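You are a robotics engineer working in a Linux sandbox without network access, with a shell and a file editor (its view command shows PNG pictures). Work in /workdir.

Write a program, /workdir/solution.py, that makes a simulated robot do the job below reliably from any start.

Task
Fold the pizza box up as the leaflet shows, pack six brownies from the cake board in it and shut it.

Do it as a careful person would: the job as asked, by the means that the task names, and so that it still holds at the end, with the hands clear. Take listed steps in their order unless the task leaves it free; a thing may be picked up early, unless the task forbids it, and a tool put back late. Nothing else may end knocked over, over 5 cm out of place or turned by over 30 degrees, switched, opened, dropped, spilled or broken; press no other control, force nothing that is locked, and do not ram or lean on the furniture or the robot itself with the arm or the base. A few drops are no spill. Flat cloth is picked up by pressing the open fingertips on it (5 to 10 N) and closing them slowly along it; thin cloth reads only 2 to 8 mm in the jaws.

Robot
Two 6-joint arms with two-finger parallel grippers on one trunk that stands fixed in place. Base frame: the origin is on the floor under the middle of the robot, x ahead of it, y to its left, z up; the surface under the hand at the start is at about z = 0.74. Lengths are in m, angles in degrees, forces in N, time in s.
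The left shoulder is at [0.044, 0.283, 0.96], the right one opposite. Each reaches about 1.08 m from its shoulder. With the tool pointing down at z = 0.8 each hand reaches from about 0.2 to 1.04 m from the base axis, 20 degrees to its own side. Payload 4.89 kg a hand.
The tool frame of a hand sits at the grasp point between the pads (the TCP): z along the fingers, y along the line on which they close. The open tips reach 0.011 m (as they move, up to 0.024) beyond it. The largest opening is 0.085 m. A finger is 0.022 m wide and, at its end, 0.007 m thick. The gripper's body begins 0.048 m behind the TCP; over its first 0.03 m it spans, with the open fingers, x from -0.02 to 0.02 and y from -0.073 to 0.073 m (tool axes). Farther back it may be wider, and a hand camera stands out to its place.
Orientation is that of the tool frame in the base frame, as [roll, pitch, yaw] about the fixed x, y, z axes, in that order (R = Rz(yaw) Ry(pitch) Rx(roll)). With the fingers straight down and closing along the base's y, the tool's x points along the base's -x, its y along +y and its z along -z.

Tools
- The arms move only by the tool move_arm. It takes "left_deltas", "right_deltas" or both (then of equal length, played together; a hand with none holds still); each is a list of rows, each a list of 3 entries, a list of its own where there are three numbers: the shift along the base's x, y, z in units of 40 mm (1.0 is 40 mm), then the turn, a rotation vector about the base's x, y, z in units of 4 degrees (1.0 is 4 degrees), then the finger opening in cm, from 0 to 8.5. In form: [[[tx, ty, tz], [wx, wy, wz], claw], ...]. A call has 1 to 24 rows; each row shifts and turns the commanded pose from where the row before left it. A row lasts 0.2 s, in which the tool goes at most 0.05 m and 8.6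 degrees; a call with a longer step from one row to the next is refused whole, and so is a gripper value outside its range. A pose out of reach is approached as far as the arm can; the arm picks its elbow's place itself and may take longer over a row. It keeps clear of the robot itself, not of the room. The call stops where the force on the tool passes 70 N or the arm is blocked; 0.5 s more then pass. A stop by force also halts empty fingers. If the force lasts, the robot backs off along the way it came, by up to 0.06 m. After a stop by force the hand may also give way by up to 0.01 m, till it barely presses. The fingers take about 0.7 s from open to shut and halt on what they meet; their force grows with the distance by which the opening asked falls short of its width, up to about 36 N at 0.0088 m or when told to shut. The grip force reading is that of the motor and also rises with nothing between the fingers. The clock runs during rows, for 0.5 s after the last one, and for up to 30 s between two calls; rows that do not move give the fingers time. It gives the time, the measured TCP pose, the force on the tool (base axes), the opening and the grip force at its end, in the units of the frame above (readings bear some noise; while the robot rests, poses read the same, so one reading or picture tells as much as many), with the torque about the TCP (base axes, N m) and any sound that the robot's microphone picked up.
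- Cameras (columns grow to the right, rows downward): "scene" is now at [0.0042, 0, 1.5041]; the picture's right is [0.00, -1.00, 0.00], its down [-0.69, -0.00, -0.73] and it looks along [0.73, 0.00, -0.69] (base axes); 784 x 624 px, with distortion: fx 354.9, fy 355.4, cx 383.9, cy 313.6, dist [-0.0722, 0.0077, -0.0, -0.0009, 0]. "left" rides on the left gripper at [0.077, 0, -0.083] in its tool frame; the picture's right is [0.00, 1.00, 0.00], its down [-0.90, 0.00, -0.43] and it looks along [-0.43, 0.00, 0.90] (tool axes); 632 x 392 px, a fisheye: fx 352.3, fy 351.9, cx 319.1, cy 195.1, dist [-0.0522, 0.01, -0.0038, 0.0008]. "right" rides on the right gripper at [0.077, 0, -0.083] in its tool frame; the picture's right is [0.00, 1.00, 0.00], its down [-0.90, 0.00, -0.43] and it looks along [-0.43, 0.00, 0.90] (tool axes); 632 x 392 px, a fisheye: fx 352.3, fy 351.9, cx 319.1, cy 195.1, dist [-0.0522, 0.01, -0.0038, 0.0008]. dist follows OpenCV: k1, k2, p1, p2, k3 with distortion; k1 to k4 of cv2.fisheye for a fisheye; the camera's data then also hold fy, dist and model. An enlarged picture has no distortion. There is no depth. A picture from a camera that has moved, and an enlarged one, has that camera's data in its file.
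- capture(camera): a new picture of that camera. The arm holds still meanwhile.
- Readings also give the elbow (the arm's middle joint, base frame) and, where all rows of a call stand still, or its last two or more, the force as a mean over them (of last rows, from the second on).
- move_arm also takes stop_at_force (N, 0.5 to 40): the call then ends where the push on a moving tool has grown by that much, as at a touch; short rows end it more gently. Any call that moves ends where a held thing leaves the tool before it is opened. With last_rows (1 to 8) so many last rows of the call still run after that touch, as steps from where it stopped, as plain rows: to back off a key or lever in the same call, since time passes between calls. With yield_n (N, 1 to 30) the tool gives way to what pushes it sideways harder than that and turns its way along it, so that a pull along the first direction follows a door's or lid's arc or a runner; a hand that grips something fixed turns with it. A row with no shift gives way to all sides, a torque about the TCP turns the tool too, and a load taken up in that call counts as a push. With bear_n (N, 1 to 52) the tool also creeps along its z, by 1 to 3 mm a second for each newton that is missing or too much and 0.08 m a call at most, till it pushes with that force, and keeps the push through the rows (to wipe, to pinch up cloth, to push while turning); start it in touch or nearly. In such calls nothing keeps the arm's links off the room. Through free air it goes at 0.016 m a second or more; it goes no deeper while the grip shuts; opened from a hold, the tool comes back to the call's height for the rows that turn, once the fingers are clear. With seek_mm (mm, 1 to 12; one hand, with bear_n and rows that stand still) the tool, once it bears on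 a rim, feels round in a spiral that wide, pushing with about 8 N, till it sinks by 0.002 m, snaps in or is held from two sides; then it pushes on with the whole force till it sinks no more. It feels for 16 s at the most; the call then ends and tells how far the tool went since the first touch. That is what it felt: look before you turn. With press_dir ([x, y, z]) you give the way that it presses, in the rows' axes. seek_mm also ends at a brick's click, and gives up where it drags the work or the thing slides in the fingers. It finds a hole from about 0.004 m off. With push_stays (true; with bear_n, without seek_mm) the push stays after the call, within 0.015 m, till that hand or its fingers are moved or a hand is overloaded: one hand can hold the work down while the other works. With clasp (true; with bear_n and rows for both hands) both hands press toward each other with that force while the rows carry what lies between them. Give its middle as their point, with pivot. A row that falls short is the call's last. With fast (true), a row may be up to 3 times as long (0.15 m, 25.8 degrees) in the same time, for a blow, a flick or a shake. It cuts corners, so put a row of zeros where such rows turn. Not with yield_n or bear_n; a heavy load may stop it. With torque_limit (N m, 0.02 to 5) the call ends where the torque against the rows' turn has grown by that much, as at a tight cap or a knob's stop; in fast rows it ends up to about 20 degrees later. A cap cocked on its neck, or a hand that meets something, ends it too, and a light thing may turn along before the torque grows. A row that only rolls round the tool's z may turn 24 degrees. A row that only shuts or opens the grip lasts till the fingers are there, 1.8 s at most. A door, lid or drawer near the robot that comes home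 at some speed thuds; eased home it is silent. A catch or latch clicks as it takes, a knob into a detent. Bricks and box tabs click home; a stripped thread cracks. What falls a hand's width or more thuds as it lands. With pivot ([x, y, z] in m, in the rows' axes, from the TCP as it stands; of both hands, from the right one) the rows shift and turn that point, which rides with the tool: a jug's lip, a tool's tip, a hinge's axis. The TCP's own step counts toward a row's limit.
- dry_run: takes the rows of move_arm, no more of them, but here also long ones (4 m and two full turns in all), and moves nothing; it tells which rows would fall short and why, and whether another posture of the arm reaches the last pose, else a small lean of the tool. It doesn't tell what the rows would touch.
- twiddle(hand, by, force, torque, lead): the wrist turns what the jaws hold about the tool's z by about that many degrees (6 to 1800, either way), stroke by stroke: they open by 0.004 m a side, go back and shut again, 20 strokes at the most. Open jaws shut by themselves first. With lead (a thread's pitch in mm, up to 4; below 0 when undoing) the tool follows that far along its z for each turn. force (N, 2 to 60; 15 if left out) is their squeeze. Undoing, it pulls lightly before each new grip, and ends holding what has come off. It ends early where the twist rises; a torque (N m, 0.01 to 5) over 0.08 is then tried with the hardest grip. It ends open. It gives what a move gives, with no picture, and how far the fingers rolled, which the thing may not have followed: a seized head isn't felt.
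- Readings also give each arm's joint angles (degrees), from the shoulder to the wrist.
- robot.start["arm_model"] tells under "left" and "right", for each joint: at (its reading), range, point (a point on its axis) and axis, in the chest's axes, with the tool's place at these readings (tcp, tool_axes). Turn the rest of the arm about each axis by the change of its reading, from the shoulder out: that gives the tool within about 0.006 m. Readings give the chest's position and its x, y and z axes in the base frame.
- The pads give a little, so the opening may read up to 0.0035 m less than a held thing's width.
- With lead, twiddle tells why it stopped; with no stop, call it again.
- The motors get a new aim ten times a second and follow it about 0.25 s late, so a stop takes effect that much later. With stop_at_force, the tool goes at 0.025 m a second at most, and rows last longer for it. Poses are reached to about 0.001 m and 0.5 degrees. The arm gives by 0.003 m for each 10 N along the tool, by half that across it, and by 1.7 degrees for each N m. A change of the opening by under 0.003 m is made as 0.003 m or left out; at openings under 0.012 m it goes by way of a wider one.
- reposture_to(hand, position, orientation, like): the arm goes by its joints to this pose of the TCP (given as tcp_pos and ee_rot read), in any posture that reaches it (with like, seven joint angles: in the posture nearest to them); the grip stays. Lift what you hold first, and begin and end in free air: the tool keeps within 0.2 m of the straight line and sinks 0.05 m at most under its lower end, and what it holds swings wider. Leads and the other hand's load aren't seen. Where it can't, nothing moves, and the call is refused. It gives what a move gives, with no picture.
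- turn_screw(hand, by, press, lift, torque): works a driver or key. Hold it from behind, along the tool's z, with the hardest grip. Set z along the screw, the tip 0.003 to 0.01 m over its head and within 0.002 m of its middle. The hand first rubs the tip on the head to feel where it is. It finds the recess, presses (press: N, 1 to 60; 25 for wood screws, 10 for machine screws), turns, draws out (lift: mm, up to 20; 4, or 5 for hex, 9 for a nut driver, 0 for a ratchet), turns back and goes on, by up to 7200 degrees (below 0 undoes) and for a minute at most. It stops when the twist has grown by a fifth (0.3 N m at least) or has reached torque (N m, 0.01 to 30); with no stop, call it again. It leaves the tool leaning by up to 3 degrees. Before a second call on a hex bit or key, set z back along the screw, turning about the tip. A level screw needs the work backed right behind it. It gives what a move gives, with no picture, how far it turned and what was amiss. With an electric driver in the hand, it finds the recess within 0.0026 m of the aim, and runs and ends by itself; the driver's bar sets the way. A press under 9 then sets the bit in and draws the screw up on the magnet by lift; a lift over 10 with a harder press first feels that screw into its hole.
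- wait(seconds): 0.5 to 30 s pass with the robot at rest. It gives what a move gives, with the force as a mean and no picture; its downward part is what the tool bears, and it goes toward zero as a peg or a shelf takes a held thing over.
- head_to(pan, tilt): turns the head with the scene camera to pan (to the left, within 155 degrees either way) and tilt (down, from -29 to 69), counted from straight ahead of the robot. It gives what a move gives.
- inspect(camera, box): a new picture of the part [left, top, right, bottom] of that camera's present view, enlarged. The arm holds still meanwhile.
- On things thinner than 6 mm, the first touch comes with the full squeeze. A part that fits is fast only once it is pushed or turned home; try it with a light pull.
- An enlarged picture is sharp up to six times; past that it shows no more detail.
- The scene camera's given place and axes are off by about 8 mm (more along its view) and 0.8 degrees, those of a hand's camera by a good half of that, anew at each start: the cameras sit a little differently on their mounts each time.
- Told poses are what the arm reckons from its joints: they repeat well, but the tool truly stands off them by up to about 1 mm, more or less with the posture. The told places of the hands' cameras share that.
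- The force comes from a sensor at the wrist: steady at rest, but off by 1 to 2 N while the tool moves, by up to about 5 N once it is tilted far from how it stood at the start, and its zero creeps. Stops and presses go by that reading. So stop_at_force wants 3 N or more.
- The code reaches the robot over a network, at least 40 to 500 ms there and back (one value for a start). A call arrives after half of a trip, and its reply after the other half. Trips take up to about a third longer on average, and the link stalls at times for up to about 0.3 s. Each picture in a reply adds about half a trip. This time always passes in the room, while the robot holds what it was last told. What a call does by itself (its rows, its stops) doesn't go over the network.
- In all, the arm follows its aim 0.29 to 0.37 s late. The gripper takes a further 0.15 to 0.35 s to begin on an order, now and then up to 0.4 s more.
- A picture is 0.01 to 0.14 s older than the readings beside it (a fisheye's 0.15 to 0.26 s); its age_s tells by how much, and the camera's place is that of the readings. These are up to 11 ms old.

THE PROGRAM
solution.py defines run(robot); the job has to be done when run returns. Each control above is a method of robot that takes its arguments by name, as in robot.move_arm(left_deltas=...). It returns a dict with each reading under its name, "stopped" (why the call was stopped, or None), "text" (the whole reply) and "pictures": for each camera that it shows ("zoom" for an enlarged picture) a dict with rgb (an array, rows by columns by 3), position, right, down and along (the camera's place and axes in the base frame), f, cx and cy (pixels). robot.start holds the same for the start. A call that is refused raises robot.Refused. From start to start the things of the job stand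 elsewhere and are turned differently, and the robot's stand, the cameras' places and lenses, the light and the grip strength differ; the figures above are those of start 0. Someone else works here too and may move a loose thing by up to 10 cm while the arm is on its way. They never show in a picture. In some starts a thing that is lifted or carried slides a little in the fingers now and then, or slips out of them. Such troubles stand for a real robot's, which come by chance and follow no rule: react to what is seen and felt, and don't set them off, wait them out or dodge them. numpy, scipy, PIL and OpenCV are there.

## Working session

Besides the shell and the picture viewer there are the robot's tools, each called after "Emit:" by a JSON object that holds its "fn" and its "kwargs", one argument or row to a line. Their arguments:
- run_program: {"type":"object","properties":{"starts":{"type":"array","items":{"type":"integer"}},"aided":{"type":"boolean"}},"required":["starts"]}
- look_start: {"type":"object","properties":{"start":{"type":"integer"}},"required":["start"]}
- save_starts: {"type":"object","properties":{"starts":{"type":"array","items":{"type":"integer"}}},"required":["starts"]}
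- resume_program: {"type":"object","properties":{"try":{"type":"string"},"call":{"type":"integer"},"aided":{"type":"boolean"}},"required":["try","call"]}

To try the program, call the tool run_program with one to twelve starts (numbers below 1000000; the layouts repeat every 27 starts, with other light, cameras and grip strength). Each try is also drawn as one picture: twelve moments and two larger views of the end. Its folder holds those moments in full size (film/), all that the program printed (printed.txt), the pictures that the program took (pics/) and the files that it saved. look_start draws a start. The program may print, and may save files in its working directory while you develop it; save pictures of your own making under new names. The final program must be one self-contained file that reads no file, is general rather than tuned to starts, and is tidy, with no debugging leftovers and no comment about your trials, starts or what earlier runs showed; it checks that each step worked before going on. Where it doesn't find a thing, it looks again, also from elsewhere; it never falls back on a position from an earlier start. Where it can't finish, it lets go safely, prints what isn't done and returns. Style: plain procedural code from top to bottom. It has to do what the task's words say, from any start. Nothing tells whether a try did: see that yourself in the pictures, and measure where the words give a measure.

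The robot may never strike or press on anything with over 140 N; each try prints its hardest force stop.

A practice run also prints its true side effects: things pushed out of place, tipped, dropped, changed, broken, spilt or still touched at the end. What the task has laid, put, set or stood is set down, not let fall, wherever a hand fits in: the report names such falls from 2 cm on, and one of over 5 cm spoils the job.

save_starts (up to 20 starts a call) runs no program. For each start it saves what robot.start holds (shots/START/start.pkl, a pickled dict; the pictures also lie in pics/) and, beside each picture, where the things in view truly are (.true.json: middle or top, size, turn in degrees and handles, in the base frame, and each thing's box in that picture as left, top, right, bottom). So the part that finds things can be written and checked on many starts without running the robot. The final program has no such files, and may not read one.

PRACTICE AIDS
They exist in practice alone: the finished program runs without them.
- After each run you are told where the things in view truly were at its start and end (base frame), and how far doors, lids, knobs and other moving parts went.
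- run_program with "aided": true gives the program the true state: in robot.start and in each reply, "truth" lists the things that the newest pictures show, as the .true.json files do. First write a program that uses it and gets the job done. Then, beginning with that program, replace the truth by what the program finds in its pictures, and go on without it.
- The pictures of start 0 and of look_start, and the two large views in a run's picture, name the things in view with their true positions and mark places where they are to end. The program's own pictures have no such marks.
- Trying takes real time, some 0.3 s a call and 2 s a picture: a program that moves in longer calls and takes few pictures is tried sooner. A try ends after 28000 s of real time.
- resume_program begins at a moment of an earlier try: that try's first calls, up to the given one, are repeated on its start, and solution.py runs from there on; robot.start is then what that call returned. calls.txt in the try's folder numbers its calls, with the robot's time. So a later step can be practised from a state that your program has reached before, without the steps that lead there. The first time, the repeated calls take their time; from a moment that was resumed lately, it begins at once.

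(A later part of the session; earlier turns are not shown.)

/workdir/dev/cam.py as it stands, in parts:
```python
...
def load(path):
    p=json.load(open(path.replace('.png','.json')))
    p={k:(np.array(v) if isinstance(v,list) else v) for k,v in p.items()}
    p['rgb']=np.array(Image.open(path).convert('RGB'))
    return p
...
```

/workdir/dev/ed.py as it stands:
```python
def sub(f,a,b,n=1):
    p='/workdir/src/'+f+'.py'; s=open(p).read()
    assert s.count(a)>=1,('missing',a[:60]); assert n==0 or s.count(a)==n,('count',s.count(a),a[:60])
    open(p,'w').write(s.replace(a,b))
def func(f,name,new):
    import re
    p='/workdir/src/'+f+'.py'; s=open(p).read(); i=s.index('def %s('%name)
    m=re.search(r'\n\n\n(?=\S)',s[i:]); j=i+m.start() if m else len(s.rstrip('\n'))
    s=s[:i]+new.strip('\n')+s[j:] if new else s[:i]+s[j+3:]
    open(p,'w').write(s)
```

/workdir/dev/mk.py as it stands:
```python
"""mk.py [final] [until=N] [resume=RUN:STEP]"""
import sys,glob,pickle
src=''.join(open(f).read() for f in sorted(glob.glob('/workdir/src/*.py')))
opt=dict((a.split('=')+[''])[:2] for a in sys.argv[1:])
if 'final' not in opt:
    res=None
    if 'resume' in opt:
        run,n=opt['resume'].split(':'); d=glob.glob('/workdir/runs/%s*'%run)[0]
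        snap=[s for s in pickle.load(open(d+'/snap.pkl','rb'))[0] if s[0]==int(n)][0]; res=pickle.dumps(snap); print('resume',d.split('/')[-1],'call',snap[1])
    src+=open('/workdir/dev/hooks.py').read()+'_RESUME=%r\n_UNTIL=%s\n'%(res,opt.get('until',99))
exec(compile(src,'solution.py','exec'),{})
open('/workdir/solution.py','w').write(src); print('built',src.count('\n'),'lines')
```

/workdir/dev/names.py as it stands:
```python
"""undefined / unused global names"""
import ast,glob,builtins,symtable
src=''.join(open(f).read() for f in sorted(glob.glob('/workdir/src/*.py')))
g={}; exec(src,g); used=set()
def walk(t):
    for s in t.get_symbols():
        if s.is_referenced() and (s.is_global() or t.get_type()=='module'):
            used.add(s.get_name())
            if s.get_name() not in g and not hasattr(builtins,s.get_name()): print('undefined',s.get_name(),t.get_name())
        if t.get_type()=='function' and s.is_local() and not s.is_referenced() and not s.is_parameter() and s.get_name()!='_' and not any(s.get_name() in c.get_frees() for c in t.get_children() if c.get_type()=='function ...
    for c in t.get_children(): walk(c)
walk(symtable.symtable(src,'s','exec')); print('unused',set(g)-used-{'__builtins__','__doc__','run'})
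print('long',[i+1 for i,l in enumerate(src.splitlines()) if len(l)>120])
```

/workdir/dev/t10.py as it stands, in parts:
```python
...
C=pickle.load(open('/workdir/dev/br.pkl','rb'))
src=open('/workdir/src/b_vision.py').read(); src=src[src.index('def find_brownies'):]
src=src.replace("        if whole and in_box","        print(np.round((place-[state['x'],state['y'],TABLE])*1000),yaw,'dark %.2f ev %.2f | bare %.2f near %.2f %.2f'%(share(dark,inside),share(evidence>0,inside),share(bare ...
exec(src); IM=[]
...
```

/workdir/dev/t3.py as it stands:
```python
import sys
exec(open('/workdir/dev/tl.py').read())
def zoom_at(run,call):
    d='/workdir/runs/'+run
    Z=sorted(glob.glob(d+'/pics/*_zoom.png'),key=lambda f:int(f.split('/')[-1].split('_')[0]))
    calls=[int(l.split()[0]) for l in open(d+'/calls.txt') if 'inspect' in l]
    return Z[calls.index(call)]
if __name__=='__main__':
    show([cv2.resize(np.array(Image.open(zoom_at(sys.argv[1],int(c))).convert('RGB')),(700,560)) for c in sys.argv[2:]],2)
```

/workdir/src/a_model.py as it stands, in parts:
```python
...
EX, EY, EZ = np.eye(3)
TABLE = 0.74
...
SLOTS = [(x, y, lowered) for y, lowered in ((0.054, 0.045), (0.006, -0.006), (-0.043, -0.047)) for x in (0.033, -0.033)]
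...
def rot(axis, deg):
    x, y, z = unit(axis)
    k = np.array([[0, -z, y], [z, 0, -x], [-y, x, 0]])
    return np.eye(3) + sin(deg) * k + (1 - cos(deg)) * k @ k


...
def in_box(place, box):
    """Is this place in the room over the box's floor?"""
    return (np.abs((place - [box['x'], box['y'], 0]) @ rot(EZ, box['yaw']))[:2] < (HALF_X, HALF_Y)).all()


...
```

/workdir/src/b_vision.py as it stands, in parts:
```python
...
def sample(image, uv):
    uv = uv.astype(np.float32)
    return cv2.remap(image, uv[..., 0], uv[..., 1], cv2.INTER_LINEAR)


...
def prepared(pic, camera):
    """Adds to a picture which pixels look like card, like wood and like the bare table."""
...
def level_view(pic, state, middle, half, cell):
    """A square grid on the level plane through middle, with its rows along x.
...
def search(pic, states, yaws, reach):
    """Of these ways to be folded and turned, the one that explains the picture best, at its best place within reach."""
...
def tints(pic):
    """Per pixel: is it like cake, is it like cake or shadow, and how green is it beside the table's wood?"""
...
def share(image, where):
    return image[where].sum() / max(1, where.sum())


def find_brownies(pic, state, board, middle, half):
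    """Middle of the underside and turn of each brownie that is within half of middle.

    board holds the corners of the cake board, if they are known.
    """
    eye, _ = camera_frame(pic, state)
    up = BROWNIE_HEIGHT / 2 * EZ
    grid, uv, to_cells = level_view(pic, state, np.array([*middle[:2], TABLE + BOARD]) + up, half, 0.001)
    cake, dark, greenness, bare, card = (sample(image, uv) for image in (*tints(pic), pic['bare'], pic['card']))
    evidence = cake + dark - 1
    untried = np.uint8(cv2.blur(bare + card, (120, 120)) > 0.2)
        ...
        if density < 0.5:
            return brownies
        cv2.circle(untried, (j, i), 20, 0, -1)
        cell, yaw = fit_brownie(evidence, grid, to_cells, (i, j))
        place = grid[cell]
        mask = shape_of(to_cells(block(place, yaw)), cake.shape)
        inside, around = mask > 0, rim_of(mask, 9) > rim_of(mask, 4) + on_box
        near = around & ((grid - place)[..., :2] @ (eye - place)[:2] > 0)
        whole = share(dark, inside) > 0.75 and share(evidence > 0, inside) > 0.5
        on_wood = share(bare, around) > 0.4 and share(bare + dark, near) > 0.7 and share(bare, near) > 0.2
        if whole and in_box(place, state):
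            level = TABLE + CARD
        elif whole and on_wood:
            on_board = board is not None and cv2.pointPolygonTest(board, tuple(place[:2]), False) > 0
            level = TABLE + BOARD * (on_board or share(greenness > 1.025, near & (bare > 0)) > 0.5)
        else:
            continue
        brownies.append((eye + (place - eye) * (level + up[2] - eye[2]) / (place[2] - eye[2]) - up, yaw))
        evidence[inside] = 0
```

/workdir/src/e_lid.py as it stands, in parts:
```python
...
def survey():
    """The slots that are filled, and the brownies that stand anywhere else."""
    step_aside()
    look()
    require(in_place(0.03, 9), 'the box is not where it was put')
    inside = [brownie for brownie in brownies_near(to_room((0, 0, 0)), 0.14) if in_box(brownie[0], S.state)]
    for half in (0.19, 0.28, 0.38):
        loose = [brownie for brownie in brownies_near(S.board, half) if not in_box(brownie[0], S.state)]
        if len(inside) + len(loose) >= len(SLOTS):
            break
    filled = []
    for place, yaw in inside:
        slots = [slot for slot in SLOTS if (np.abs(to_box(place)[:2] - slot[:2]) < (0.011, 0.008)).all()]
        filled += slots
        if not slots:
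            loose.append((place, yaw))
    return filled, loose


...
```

```bash
cd /workdir && grep -B44 '^FAIL' runs/071_start114/log.txt | sed -E 's/ +/ /g; s/\[ /[/g; s/ \]/]/g; s/\(r z[^)]*\)//; s/lfe=-?[0-9]+ ls=[0-9]+//; s/STOP.*as mu[ch]*/STOP/' | cut -c1-130
```

```text
 m 74 fold_side:839/seat l[165.1 35.7 28.9] F[0.3 0.4 0.4] w0.0   box(1.1 0.0 0.5)
 m 75 fold_side:839/seat l[165. 35.4 23.1] F[-0. 0.1 0.4] w0.0   box(1.1 0.0 0.5)
 m 76 fold_side:839/seat l[165.3 35.3 24.6] F[0.5 0.1 -0.1] w0.0   box(1.1 0.0 0.5)
 m 77 fold_side:839/seat l[160.1 35.2 24.4] F[0.3 0. 0.1] w0.0  STOP  box(1.1 0.0 0.5)
 m 78 fold_side:839/seat l[159.5 35.7 26.2] F[13.9 0.5 0.6] w0.0   box(1.1 0.0 0.5)
 m 79 fold_side:841/arc l[125. 35.2 44.6] F[0.1 0.4 0.3] w0.0   box(1.1 0.0 0.5)
 m 80 fold_side:843 l[171.5 35.4 45.5] F[-0.3 0.1 0.] w0.0   box(1.1 0.0 0.5)
 LOOK 81 fold_side:845/look ok box(1.8 -0.3 0.6) q223 | true 
 m 82 fold_side:839/seat l[164.9 34.9 29.1] F[-0. 0.5 0.5] w0.0   box(1.8 -0.3 0.6)
 m 83 fold_side:839/seat l[165. 34.7 23.8] F[-0.4 0.5 0.1] w0.0   box(1.8 -0.3 0.6)
 m 84 fold_side:839/seat l[165. 34.7 24.] F[-0.2 0.3 0.1] w0.0   box(1.8 -0.3 0.6)
 m 85 fold_side:839/seat l[160.7 35.2 24.4] F[0.8 0.1 0.5] w0.0  STOP  box(1.8 -0.3 0.6)
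 m 86 fold_side:839/seat l[142.6 35.1 25.3] F[1.4 0.2 2.2] w0.0   box(1.8 -0.3 0.6)
 m 87 fold_side:841/arc l[96.6 34.6 45.8] F[0.4 0.6 0.] w0.0   box(1.8 -0.3 0.6)
 m 88 fold_side:843 l[171.5 35.7 46.4] F[0.1 0.1 -0.1] w0.0   box(1.8 -0.3 0.6)
 LOOK 89 fold_side:845/look ok box(1.7 -0.4 0.6) q213 | true 
 m 90 fold_side:839/seat l[164.3 35.8 28.2] F[-0. 0.5 0.8] w0.0   box(1.7 -0.4 0.6)
 m 91 fold_side:839/seat l[164.9 35.7 23.1] F[0.2 0.3 0.3] w0.0   box(1.7 -0.4 0.6)
 m 92 fold_side:839/seat l[164.4 35.4 24.5] F[-0.2 0.5 0.5] w0.0   box(1.7 -0.4 0.6)
 m 93 fold_side:839/seat l[161.1 35.8 24.4] F[0.4 0.2 0.7] w0.0  STOP  box(1.7 -0.4 0.6)
 m 94 fold_side:839/seat l[159.8 36.2 26.6] F[19.1 1. 0.5] w0.0   rs=2 box(1.7 -0.4 0.6)
 m 95 fold_side:841/arc l[117.4 35.4 44.9] F[0.3 0.5 -0.3] w0.0   box(1.7 -0.4 0.6)
 m 96 fold_side:843 l[171.7 35.3 45.4] F[-0.3 0.2 0.5] w0.0   box(1.7 -0.4 0.6)
 LOOK 97 fold_side:845/look ok box(1.5 -0.8 0.3) q229 | true 
 m 98 fold_side:839/seat l[165. 36. 28.3] F[0.2 0.2 0.2] w0.0   box(1.5 -0.8 0.3)
 m 99 fold_side:839/seat l[164.6 35.7 23.] F[0.2 0. 0.3] w0.0   box(1.5 -0.8 0.3)
 m 100 fold_side:839/seat l[165.1 35.9 24.1] F[0.2 0.4 -0.1] w0.0   box(1.5 0.2 0.3)
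 m 101 fold_side:839/seat l[160.4 35.8 24.4] F[0.2 0.2 0.1] w0.0  STOP  box(1.5 0.2 0.3)
 m 102 fold_side:839/seat l[158.8 36.7 27.4] F[20.8 2. 0.9] w0.0   rs=4 box(0.5 0.2 0.3)
 m 103 fold_side:841/arc l[125.4 35.5 45.7] F[0.1 0.2 0.1] w0.0   box(0.5 0.2 0.3)
 m 104 fold_side:843 l[172.6 35. 45.3] F[-0.1 0.3 0.4] w0.0   box(0.5 0.2 0.3)
 LOOK 105 fold_side:845/look ok box(1.6 -0.1 -0.0) q207 | true 
 m 106 fold_side:848/seat l[165.4 35.4 28.5] F[0.4 0.3 0.2] w0.0   box(1.6 -0.1 -0.0)
 m 107 fold_side:848/seat l[166. 35.1 23.] F[-0.1 0.1 0.4] w0.0   box(1.6 -0.1 -0.0)
 m 108 fold_side:848/seat l[166. 35.1 23.1] F[-0.2 0.4 0.1] w0.0   box(1.6 -0.1 -0.0)
 m 109 fold_side:848/seat l[161.1 35.1 23.2] F[1.3 0.6 0.4] w0.0  STOP  box(1.6 -0.1 -0.0)
 m 110 fold_side:848/seat l[160.7 35.4 25.2] F[11.2 -0.7 0.1] w0.0   rs=2 box(1.6 -0.1 -0.0)
 m 111 fold_side:849/arc l[133.2 34.9 61.5] F[0.6 0.4 0.6] w0.0 OFF4   rs=6 box(1.6 -0.1 -0.0)
 m 112 fold_side:856 l[108.6 35.4 67.2] F[0.9 0.4 0.1] w0.0   rs=6 box(1.6 -0.1 -0.0)
 m 113 fold_side:857 l[70.2 34.9 43.6] F[0. 0.3 0.9] w0.0   rs=6 box(1.6 -0.1 -0.0)
 m 114 fold_side:859 l[67. 35.6 36.] F[-0.2 0. 0.8] w0.0   rs=6 box(2.6 -0.1 -0.0)
 m 115 fold_side:860 l[129.6 35.3 61.1] F[0. 0. 0.] w0.0   rs=6 box(2.6 -0.1 -0.0)
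 m 116 fold_side:861/rise l[129.6 35.7 139.3] F[0.1 0.3 0.1] w0.0 r[-9.2 -51.2 115.5] F[0.6 -2.2 0.] w0.0 OFF25  rs=6 box(1.6 -1.1
 m 117 fold_side:861/rise r[-8.9 -51.2 140.2] F[0.5 -2. -0.2] w0.0  rs=6 box(1.6 -1.1 -0.0)
FAIL 5 fold_side (1,) 0 call 117 a side does not come up |  rs=6 box(1.6 -1.1 -0.0)
```

```bash
cd /workdir && cat dev/picks.py | head -30; for d in runs/071_start* runs/061_start70; do echo -n "$d "; grep -B1 'HOLD.*pick_up' $d/log.txt | grep ' m ' | sed -E 's/.*r\[ *([-0-9.]+) +([-0-9.]+) +([-0-9.]+) *\] F\[.* +([-0-9.]+) *\] w([0-9.]+).*/(z\3 f\4 w\5)/' | tr '\n' ' '; echo; done; grep -A12 -E '^ *43[5-8]' runs/071_start70/calls.txt | cut -c1-220 | head -14
```

```text
import glob,re,sys
import numpy as np
rows=[]
for d in sorted(sum([glob.glob('/workdir/runs/%s*'%r) for r in sys.argv[1:]],[])):
    L=open(d+'/log.txt').read().splitlines()
    def P(l):
        m=re.search(r'r\[([^\]]*)\] F\[([^\]]*)\] w([\d.]+)',l)
        return np.array(m[1].split(),float),np.array(m[2].split(),float),float(m[3])
    for i,l in enumerate(L):
        if 'HOLD' in l and 'pick_up' in l:
            prev=[x for x in L[max(0,i-8):i] if x.startswith('  m')]
            try:
                desc=[x for x in prev if P(x)[2]>60][-1]; g=prev[-1]
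            except Exception: continue
            nxt=[x for x in L[i+1:i+14]]
            lift=[x for x in nxt if x.startswith('  m')][0]
            bad=[x[:70] for x in nxt if x.startswith('FAIL')]
            stops=sum('left the tool' in x for x in nxt)
            hold=eval(re.search(r'\[.*\]',l)[0])
            rows.append((d.split('/')[-1],P(desc)[0][2],P(g)[1][2]-P(desc)[1][2],P(g)[2],np.mean(hold),P(lift)[2],stops,sum('left the tool' in x for x in prev),bad))
print(len(rows))
A=np.array([r[1:8] for r in rows],float)
print('dFz pct',np.percentile(A[:,1],[10,50,75,90,97]),'w',np.percentile(A[:,2],[5,50,95]),'hold',np.percentile(A[:,3],[5,50,95]))
for r in rows:
    if r[2]>1.5 or abs(r[5]-r[3])>0.35 or r[6] or r[8]: print(r[0],'z%.1f dF%.1f w%.1f f%.1f wl%.1f stops%d pre%d'%r[1:8],r[8][:1])
runs/071_start108 (z34.7 f0.9 w41.0) (z34.7 f0.7 w41.0) (z35.5 f2.6 w41.0) (z35. f0.7 w40.7) (z33.2 f0.6 w42.1) (z33.7 f0.5 w40.7) 
runs/071_start109 (z35.3 f0.9 w41.1) (z34.6 f-0.1 w45.5) (z34.8 f0.1 w42.1) (z35.8 f1. w40.8) (z35.1 f0.3 w51.5) (z34.7 f0.1 w42.4) (z32.9 f1.7 w41.6) (z33.2 f1.5 w42.1) 
runs/071_start110 (z34.7 f1. w40.4) (z34.3 f0.4 w41.6) (z35.1 f0.6 w41.6) (z35. f-0.3 w42.0) (z35.1 f-0.1 w41.6) (z32.9 f0.4 w42.0) (z33.8 f0.7 w40.4) 
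runs/071_start111 (z35.1 f1.8 w41.6) (z36. f2.1 w42.2) (z35.2 f2. w41.6) (z35.5 f2. w42.2) (z32.8 f0.6 w44.9) (z32.6 f0.3 w42.2) (z32.8 f1.7 w41.9) 
runs/071_start112 (z35.6 f0.4 w42.1) (z35.2 f1.3 w42.5) (z36.1 f0.8 w42.1) (z34.8 f0.8 w42.5) (z32.5 f1.2 w42.1) (z33.3 f0.2 w42.5) (z33.1 f0.6 w42.5) 
runs/071_start113 (z35. f0.3 w41.8) (z35.5 f0. w42.1) (z35.6 f0. w41.8) (z34.8 f0.7 w42.1) (z33.1 f1.5 w41.0) (z33.2 f1.4 w42.1) 
runs/071_start114 (z35. f1.1 w41.2) (z35.1 f0.4 w41.5) (z34.7 f0.8 w42.0) (z35.4 f0.9 w41.5) (z32.5 f1. w42.0) (z32.7 f1.1 w41.5) 
runs/071_start70 (z35.3 f1.4 w41.6) (z35.9 f2.3 w42.0) (z35. f3.1 w42.4) (z35. f0.6 w42.4) (z35.4 f2.2 w42.0) (z33.3 f3.7 w38.9) (z33.1 f1.9 w42.4) (z33.4 f1.6 w42.0) 
runs/061_start70 (z35.8 f2.2 w40.3) (z35.1 f3.7 w42.4) (z34.7 f6.2 w42.8) (z35.1 f1.9 w42.4) (z34.9 f3.3 w42.4) (z33. f2.8 w42.8) 
435 931.8 s move_arm
436 934.6 s move_arm
437 936.3 s move_arm
438 937.8 s move_arm
439 939.2 s wait
440 940.7 s wait
441 942.1 s wait
442 943.8 s wait
443 945.3 s wait
444 945.8 s capture
445 948.4 s move_arm
446 949.9 s wait
447 951.3 s wait
448 952.8 s wait
```

```bash
cd /workdir && cat > dev/tries.py <<'EOF'
import glob,re,sys
for d in sorted(sum([glob.glob('/workdir/runs/%s*'%r) for r in sys.argv[1:]],[])):
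    try: L=open(d+'/log.txt').read().splitlines()
    except OSError: continue
    out=[];n=0
    for l in L:
        if re.search(r'LOOK \d+ (fold_side|lift_front):\d+/look',l): n+=1
        if l.startswith('STEP'):
            if l.split()[1] in('4','5','10'): out.append(n)
            n=0
    print(d.split('/')[-1][4:].replace('start',''),out,end='; ')
EOF
python3 dev/tries.py 052 053 055 056 061 071; echo; awk '/^FAIL 5/{f=1} f&&/^STEP/{exit} f' runs/071_start114/log.txt | grep -E 'seat|arc' | sed -E 's/ +/ /g; s/\[ /[/g; s/ \]/]/g; s/\(r z[^)]*\)//; s/lfe=-?[0-9]+ ls=[0-9]+//; s/STOP.*as mu[ch]*/STOP/; s/box.*//' | cut -c1-110 | grep -vE 'STOP| 2[2389]\.[0-9]?\]'
```

```text
11 [1, 0, 0]; 2 [1, 0, 0]; 5 [2, 0, 0]; 12 [1, 2, 3]; 13 [2, 2, 1]; 15 []; 4 [1, 1, 1]; 7 [3, 2, 1]; 9 [1, 2, 2]; 1 [2, 1, 1]; 14 [3, 1, 1]; 16 [1, 1, 1]; 17 [2, 2, 1]; 18 [2, 1, 1]; 19 [4, 2, 1]; 3 [1, 1, 1]; 8 [1, 1, 1]; 43 [1, 4, 0]; 47 [1, 2, 1]; 48 [1, 1, 1]; 49 [2, 1, 2]; 50 [2, 2, 2]; 51 [1, 1, 1]; 52 [2, 1, 1]; 53 [1, 2, 1]; 27 [1, 1, 1]; 33 [1, 1, 1]; 37 [2, 4, 1]; 38 [3, 1, 1]; 43 [1, 2, 1]; 70 [2, 2, 1]; 108 [2, 1, 1]; 109 [3, 2, 1]; 110 [1, 2, 2]; 111 [3, 1, 1]; 112 [1, 1, 1]; 113 [1, 1, 1]; 114 [2, 5, 1]; 70 [2, 4, 1]; 
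 m 133 fold_side:839/seat l[164.7 35. 24.] F[0. 0.2 0.6] w0.0   rs=6 
 m 135 fold_side:839/seat l[158.9 35.6 27.2] F[16.1 -0.7 1.5] w0.0   rs=9 
 m 136 fold_side:841/arc l[151. 35.9 48.] F[9.2 -0.3 2.7] w0.0   rs=34 
 m 143 fold_side:848/seat l[158. 35.3 25.1] F[10.2 0.9 2.1] w0.0   rs=16 
 m 144 fold_side:849/arc l[130.8 35.3 61.] F[2.7 0.6 -0.6] w0.0 OFF4   rs=65 
```

```bash
cd /workdir && cat dev/t8.py | head -40; ls -t dev/br_*.pkl; head -c 1500 dev/t6.py
```

```text
exec(open('/workdir/dev/t3.py').read().split("if __name__")[0])
C=pickle.load(open('/workdir/dev/br.pkl','rb'));A,B=[pickle.load(open('/workdir/dev/br_%s.pkl'%n,'rb')) for n in sys.argv[1:3]]
ds=[];n=0
for i,(c,a,b) in enumerate(zip(C,A,B)):
    tb=lambda p:np.round((p-[c['state']['x'],c['state']['y'],TABLE])@rot(EZ,c['state']['yaw'])*1000).astype(int).tolist()
    lost=[tb(p) for p,_ in a if not any(np.linalg.norm(p-q)<0.004 for q,_ in b)]
    new=[tb(p) for p,_ in b if not any(np.linalg.norm(p-q)<0.004 for q,_ in a)]
    ds+=[[*(q-p)[:2]*1000,(z-y+45)%90-45] for p,y in a for q,z in b if np.linalg.norm(p-q)<0.004]
    rel=lambda L:[x for x in L if ('pick_up' not in c['where'] and c['half']!=0.19) or x[1]<-90]
    if rel(lost) or rel(new):
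        n+=1
        if n<45: print(i,c['run'],c['call'],c['where'].split('/')[-1][:10],c['half'],len(a),len(b),'lost',rel(lost),'new',rel(new))
print(n,np.mean(ds,0),np.std(ds,0))
dev/br_new.pkl
dev/br_old.pkl
"""offline set of the brownie looks of runs -> /tmp/br.pkl"""
import re,os
exec(open('/workdir/dev/t3.py').read().split("if __name__")[0])
def cases(run):
    d='/workdir/runs/'+run
    snaps,L=pickle.load(open(d+'/snap.pkl','rb'))
    for l in open(d+'/log.txt'):
        m=re.match(r'  BR (\d+) (\S+) ([\d.]+) (\[.*\])',l)
        if not m: continue
        call=int(m[1]); half=float(m[3])
        before=[x for x in L if x[0]<=call and ('scene',0) in x[4][0]]
        st=before[-1][4][0]
        snap=[s for s in snaps if s[1]<=call][-1]
        if snap[0]==20 or snap[0]==19: pass
        f=zoom_at(run,call); p=load(f)
        eye,axes=camera_frame(dict(p,camera='scene'),st)
        h,w=p['rgb'].shape[:2]
        ray=np.array([(w/2-p['cx'])/p['f'],(h/2-p['cy'])/p['f'],1])@axes
        mid=eye+ray*(TABLE-eye[2])/ray[2]
        yield dict(run=run,call=call,where=m[2],half=half,state=st,board=snap[2].get('board_corners'),file=f,middle=mid,old=eval(m[4]))
if __name__=='__main__':
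    runs=[os.path.basename(d) for r in sys.argv[1:] for d in sorted(glob.glob('/workdir/runs/%s*'%r))]
    C=[c for r in runs for c in cases(r)]; pickle.dump(C,open('/workdir/dev/br.pkl','wb')); print(len(C))
    for r in runs:
        cs=[c for c in C if c['run']==r and 'survey' in c['where']]
        if len(cs)<20: continue
        out=[]
        for c in ([c for c in cs if c['half']==0.19][0],[c for c in cs if c['half']==0.14][-1]):
            pic=prepared(load(c['file']),'scene'); cake,gr=tints(pic)
 
```

```bash
cd /workdir && python3 dev/t6.py 052 053 055 056 061 071 2>/dev/null | head -1; cat > dev/t11.py <<'EOF'
"""shares of cake in accepted and rejected brownie candidates"""
exec(open('/workdir/dev/t3.py').read().split("if __name__")[0])
import inspect
from multiprocessing import Pool
cv2.setNumThreads(1)
src=open('/workdir/src/b_vision.py').read(); src=src[src.index('def find_brownies'):]
src=src.replace("        if whole and in_box","        REC.append((share(dark,inside),share(evidence>0,inside),bool(in_box(place,state)),bool(on_wood),bool(whole),place))\n        if whole and in_box")
exec(src)
def one(c):
    global REC; REC=[]
    find_brownies(prepared(load(c['file']),'scene'),c['state'],c['board'],c['middle'],c['half']); return REC
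if __name__=='__main__':
    C=[c for c in pickle.load(open('/workdir/dev/br.pkl','rb')) if 'pick_up' not in c['where']]
    with Pool(2) as p: R=p.map(one,C,chunksize=10)
    rows=[(r[1],r[0],c['run'],c['call'],c['half'],r[2],np.round((r[5]-[c['state']['x'],c['state']['y'],TABLE])@rot(EZ,c['state']['yaw'])*1000).astype(int).tolist()[:2]) for c,rs in zip(C,R) for r in rs if (r[2] or r[3]) and r[0]>0.75]
    rows.sort(); print(len(C),len(rows),np.histogram([r[0] for r in rows],np.arange(0,1.01,0.1))[0])
    for r in [r for r in rows if 0.3<r[0]<0.8][:30]: print('%.2f %.2f'%r[:2],*r[2:])
EOF
timeout 560 python3 dev/t11.py
```

```text
1283
1052 3968 [   0    0   15   34   26    8   44  133 1755 1953]
0.32 0.91 055_start14 455 0.19 True [-38, -23]
0.33 0.94 053_start7 435 0.19 True [25, -23]
0.33 0.94 053_start7 431 0.19 True [25, -23]
0.34 0.94 053_start7 435 0.19 True [25, -23]
0.35 0.95 053_start7 458 0.19 True [25, -22]
0.36 0.90 056_start50 500 0.19 True [-40, -23]
0.36 0.89 071_start114 523 0.19 True [-38, -22]
0.36 0.93 053_start12 460 0.19 True [24, -23]
0.36 0.95 053_start7 458 0.19 True [25, -22]
0.36 0.94 055_start14 427 0.19 True [27, -24]
0.36 0.94 055_start14 455 0.19 True [26, -24]
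0.36 0.94 053_start12 460 0.19 True [25, -23]
0.36 0.94 055_start14 423 0.19 True [27, -24]
0.37 0.94 053_start12 464 0.19 True [24, -23]
0.37 0.94 052_start5 425 0.19 True [23, -22]
0.37 0.94 052_start5 425 0.19 True [23, -22]
0.37 0.94 053_start12 464 0.19 True [25, -23]
0.37 0.94 055_start14 427 0.19 True [27, -23]
0.38 0.94 055_start14 423 0.19 True [27, -23]
0.39 0.93 055_start8 393 0.19 True [24, -21]
0.39 0.93 055_start8 393 0.19 True [24, -21]
0.39 0.83 061_start70 470 0.19 False [-35, -109]
0.39 0.93 055_start8 397 0.19 True [24, -21]
0.39 0.93 055_start8 397 0.19 True [24, -21]
0.39 0.84 061_start70 456 0.19 False [-35, -109]
0.39 0.84 061_start70 449 0.19 False [-35, -109]
0.40 0.95 056_start48 450 0.19 True [23, -20]
0.40 0.82 061_start70 482 0.19 False [-36, -109]
0.40 0.92 071_start113 438 0.19 True [25, -21]
0.40 0.92 071_start113 438 0.19 True [25, -21]
```

```bash
cd /workdir && sed -i 's/if 0.3<r\[0\]<0.8\]\[:30\]/if 0.45<r[0]<0.72 and (r[4]==0.14 or not r[5])][:40]/' dev/t11.py && timeout 560 python3 dev/t11.py
```

```text
1052 3968 [   0    0   15   34   26    8   44  133 1755 1953]
0.47 0.76 053_start4 352 0.19 False [-28, -111]
0.49 0.78 053_start4 375 0.19 False [-28, -111]
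0.50 0.82 052_start5 371 0.19 False [-57, -110]
0.50 0.82 052_start5 375 0.19 False [-57, -110]
0.61 0.79 056_start51 365 0.19 False [-33, -113]
0.61 0.76 056_start51 334 0.19 False [-50, -109]
0.62 0.75 056_start51 306 0.19 False [-31, -111]
0.62 0.75 056_start51 302 0.19 False [-30, -111]
0.62 0.80 052_start5 343 0.14 False [-56, -113]
0.63 0.80 052_start5 316 0.14 False [-56, -114]
0.63 0.77 056_start51 361 0.19 False [-34, -112]
0.63 0.75 056_start51 338 0.19 False [-45, -107]
0.64 0.78 052_start5 370 0.14 False [-56, -113]
0.65 0.79 052_start5 401 0.14 False [-56, -113]
0.65 0.79 052_start5 374 0.14 False [-57, -114]
0.65 0.75 056_start51 388 0.19 False [-54, -107]
0.65 0.79 052_start5 397 0.14 False [-56, -114]
0.66 0.76 056_start51 392 0.19 False [-54, -107]
0.68 0.75 055_start18 407 0.14 False [-27, -140]
0.68 0.75 055_start18 384 0.14 False [-27, -140]
0.68 0.75 055_start18 411 0.14 False [-27, -140]
0.68 0.75 055_start18 380 0.14 False [-27, -140]
0.68 0.76 053_start9 291 0.14 False [18, -139]
0.68 0.78 056_start51 273 0.14 False [120, -140]
0.68 0.77 053_start9 341 0.14 False [18, -139]
0.68 0.77 053_start9 318 0.14 False [18, -139]
0.68 0.77 053_start9 345 0.14 False [18, -139]
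0.68 0.77 053_start9 314 0.14 False [18, -139]
0.69 0.75 071_start114 390 0.14 False [19, -140]
0.69 0.75 071_start114 361 0.14 False [19, -140]
0.69 0.75 071_start114 394 0.14 False [19, -140]
0.70 0.75 071_start114 328 0.14 False [19, -140]
0.71 0.76 053_start9 314 0.14 False [-62, -139]
0.71 0.75 053_start9 291 0.14 False [-61, -139]
0.71 0.76 053_start9 341 0.14 False [-61, -139]
0.71 0.76 053_start9 318 0.14 False [-61, -139]
0.71 0.76 053_start9 345 0.14 False [-61, -139]
0.72 0.77 071_start114 456 0.14 False [-60, -140]
0.72 0.90 056_start50 440 0.14 True [25, 54]
0.72 0.76 071_start114 361 0.14 False [-60, -140]
```

```bash
cd /workdir; cat > dev/t12.py <<'EOF'
exec(open('/workdir/dev/t3.py').read().split("if __name__")[0])
C=pickle.load(open('/workdir/dev/br.pkl','rb'))
rows=[]
for run,call in [('052_start5',371),('056_start51',365),('061_start70',470)]:
    c=[c for c in C if c['run']==run and c['call']==call][0]
    pic=prepared(load(c['file']),'scene'); st=c['state']
    mid=np.array([st['x'],st['y']-0.12,TABLE+0.02])
    grid,uv,_=level_view(pic,st,mid,0.13,0.0006)
    cake,dark,gr=(sample(i,uv) for i in tints(pic))
    rgb=sample(pic['rgb'],uv)
    m=np.dstack([cake*255,dark*255,sample(pic['bare'],uv)*255]).astype(np.uint8)
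    rows.append(np.vstack([rgb[::-1,::-1],m[::-1,::-1]]))
cv2.imwrite('/workdir/o.jpg',np.hstack(rows)[...,::-1])
EOF
python3 dev/t12.py
```

```text
(no output)
```

View /workdir/o.jpg

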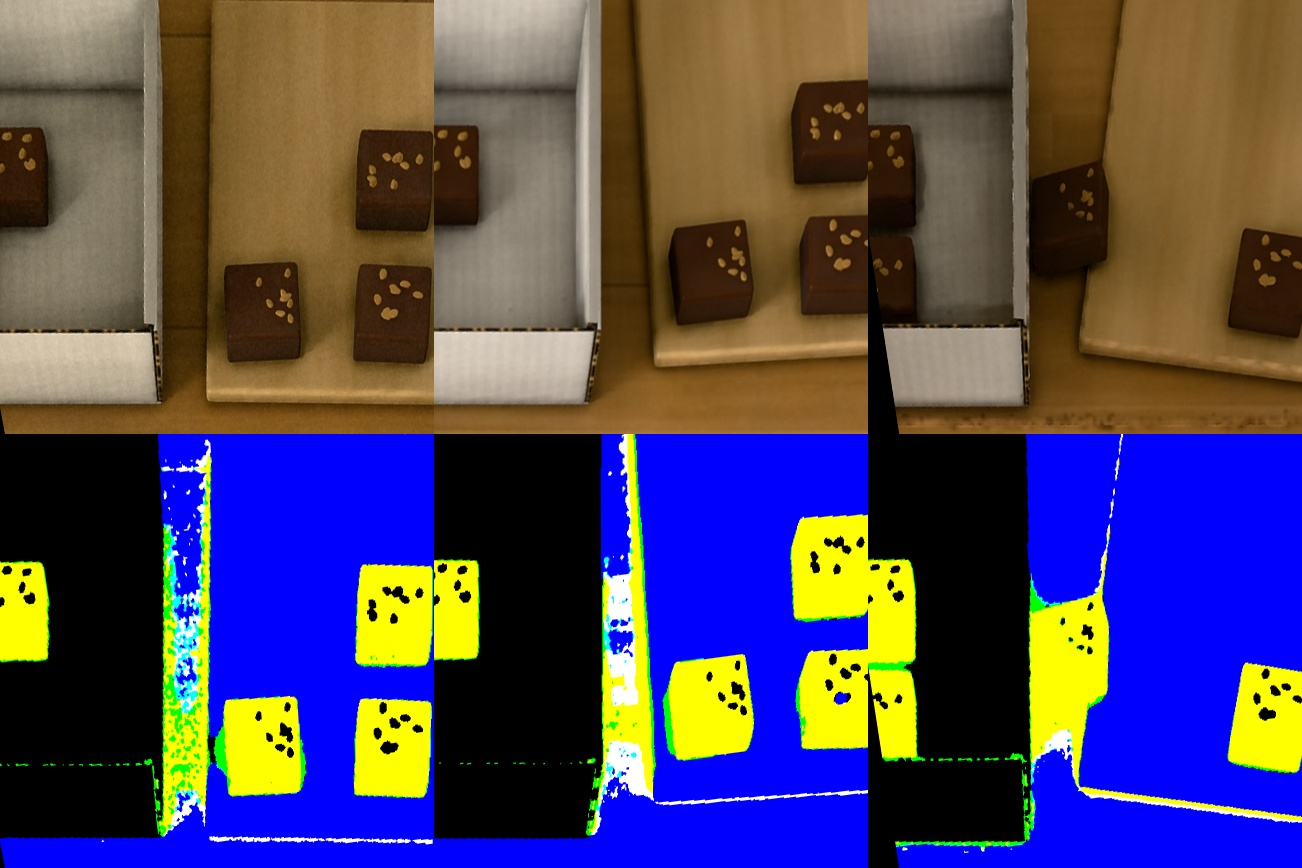

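```bash
cd /workdir && cat > dev/t11.py <<'EOF'
"""colours of accepted and rejected brownie candidates -> dev/cand.pkl"""
exec(open('/workdir/dev/t3.py').read().split("if __name__")[0])
from multiprocessing import Pool
cv2.setNumThreads(1)
src=open('/workdir/src/b_vision.py').read(); src=src[src.index('def find_brownies'):]
src=src.replace("        if whole and in_box","""        _c=sample(pic['rgb'],uv).astype(float)+1; _w=np.median(pic['rgb'][pic['bare']>0],0)+1; _m=np.median(_c[inside],0)/_w
        REC.append(dict(dark=share(dark,inside),cake=share(evidence>0,inside),inbox=bool(in_box(place,state)),wood=bool(on_wood),place=place,col=_m,w=_w,bare=share(bare,inside)))
        if whole and in_box""")
exec(src)
def one(c):
    global REC; REC=[]
    find_brownies(prepared(load(c['file']),'scene'),c['state'],c['board'],c['middle'],c['half'])
    return [dict(r,run=c['run'],call=c['call'],half=c['half'],where=c['where'],mid=c['middle'],p=np.round((r['place']-[c['state']['x'],c['state']['y'],TABLE])@rot(EZ,c['state']['yaw'])*1000).astype(int)[:2]) for r in REC]
if __name__=='__main__':
    C=pickle.load(open('/workdir/dev/br.pkl','rb'))
    with Pool(2) as p: R=sum(p.map(one,C,chunksize=10),[])
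    pickle.dump(R,open('/workdir/dev/cand.pkl','wb'))
EOF
timeout 570 python3 dev/t11.py; cat > dev/t13.py <<'EOF'
import pickle,numpy as np
np.set_printoptions(precision=2,suppress=True,linewidth=160)
R=[r for r in pickle.load(open('/workdir/dev/cand.pkl','rb')) if (r['inbox'] or r['wood']) and r['dark']>0.7 and r['cake']>0.4 and 'pack' in r['where']]
R=[r for r in R if np.abs(r['place']-r['mid'])[:2].max()<r['half']-0.045]
G={'box':[r for r in R if r['inbox'] and r['half']==0.14],'board':[r for r in R if not r['inbox'] and r['p'][1]<-125],'gap':[r for r in R if not r['inbox'] and r['p'][1]>=-125 and r['run']!='061_start70'],'fallen':[r for r in R if not r['inbox'] and r['p'][1]>=-125 and r['run']=='061_start70']}
for k,g in G.items():
    print(k,len(g))
    if not g: continue
    for n,f in dict(dark=lambda r:r['dark'],cake=lambda r:r['cake'],bare=lambda r:r['bare'],g=lambda r:r['col'][1],gr=lambda r:r['col'][1]/r['col'][0],bg=lambda r:r['col'][2]/r['col'][1]).items():
        print('  ',n,np.percentile([f(r) for r in g],[0,1,10,50,90,99,100]))
EOF
python3 dev/t13.py
```

```text
box 1346
   dark [0.77 0.79 0.87 0.91 0.93 0.95 0.96]
   cake [0.72 0.74 0.83 0.88 0.91 0.93 0.94]
   bare [0.   0.   0.   0.   0.02 0.02 0.03]
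   g [0.18 0.2  0.24 0.28 0.33 0.37 0.38]
   gr [0.65 0.68 0.7  0.75 0.81 0.84 0.85]
   bg [0.39 0.42 0.51 0.69 0.85 1.02 1.1 ]
board 1988
   dark [0.88 0.89 0.9  0.92 0.94 0.95 0.95]
   cake [0.84 0.88 0.89 0.91 0.93 0.94 0.94]
   bare [0.   0.   0.01 0.02 0.05 0.21 0.57]
   g [0.21 0.23 0.28 0.32 0.37 0.41 0.45]
   gr [0.64 0.67 0.73 0.78 0.83 0.86 0.89]
   bg [0.41 0.48 0.58 0.82 1.07 1.19 1.28]
gap 31
   dark [0.7  0.7  0.71 0.75 0.79 0.82 0.82]
   cake [0.47 0.47 0.5  0.62 0.65 0.66 0.66]
   bare [0.16 0.17 0.28 0.43 0.6  0.63 0.63]
   g [0.42 0.42 0.46 0.49 0.53 0.54 0.54]
   gr [0.91 0.91 0.91 0.92 0.92 0.93 0.93]
   bg [0.38 0.38 0.39 0.41 0.42 0.45 0.46]
fallen 14
   dark [0.78 0.78 0.78 0.96 0.96 0.96 0.96]
   cake [0.48 0.48 0.5  0.94 0.96 0.96 0.96]
   bare [0.01 0.01 0.01 0.03 0.33 0.34 0.34]
   g [0.18 0.18 0.18 0.2  0.41 0.41 0.41]
   gr [0.66 0.66 0.67 0.69 0.87 0.88 0.88]
   bg [0.25 0.25 0.25 0.51 0.54 0.55 0.55]
```

```bash
cd /workdir && cat > /tmp/e.py <<'EOF'
exec(open('/workdir/dev/ed.py').read())
sub('b_vision',"""        whole = share(dark, inside) > 0.75 and share(evidence > 0, inside) > 0.5
""","""        whole = share(evidence > 0, inside)
""")
sub('b_vision',"if whole and in_box(place, state):","if whole > 0.6 and share(dark, inside) > 0.72 and in_box(place, state):")
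sub('b_vision',"elif whole and on_wood:","elif whole > 0.76 and on_wood:")
sub('b_vision','''of each brownie that is within half of middle.
''','''of each brownie that is within half of middle, the clearest first.
''')
sub('e_lid',"""        if len(inside) + len(loose) >= len(SLOTS):
            break
    filled = []
""","""        if len(inside) + len(loose) >= len(SLOTS):
            break
    filled, loose = [], loose[:max(1, len(SLOTS) - len(inside))]
""")
EOF
python3 /tmp/e.py && python3 dev/mk.py && python3 dev/names.py | tail -1 && python3 - <<'EOF'
import pickle,numpy as np,collections
R=pickle.load(open('/workdir/dev/cand.pkl','rb'))
old=lambda r:r['dark']>0.75 and r['cake']>0.5 and (r['inbox'] or r['wood'])
new=lambda r:(r['cake']>0.6 and r['dark']>0.72 and r['inbox']) or (r['cake']>0.76 and r['wood'])
ch=[r for r in R if old(r)!=new(r) and np.abs(r['place']-r['mid'])[:2].max()<r['half']-0.03]
print(collections.Counter((r['run'],r['where'].split('/')[-1].split(':')[0],r['half'],r['inbox'],new(r),int(r['p'][1])//15*15) for r in ch))
EOF
```

```text
built 1587 lines
long []
Counter({('056_start51', 'survey', 0.19, False, np.False_, -120): 8, ('061_start70', 'pick_up', 0.15, False, np.False_, -120): 3, ('052_start5', 'survey', 0.19, False, np.False_, -120): 2, ('052_start5', 'pick_up', 0.15, False, np.False_, -120): 1, ('056_start51', 'pick_up', 0.15, False, np.False_, -120): 1})
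```

```bash
cd /workdir; cp -r src keep/src_072
```

```text
(no output)
```

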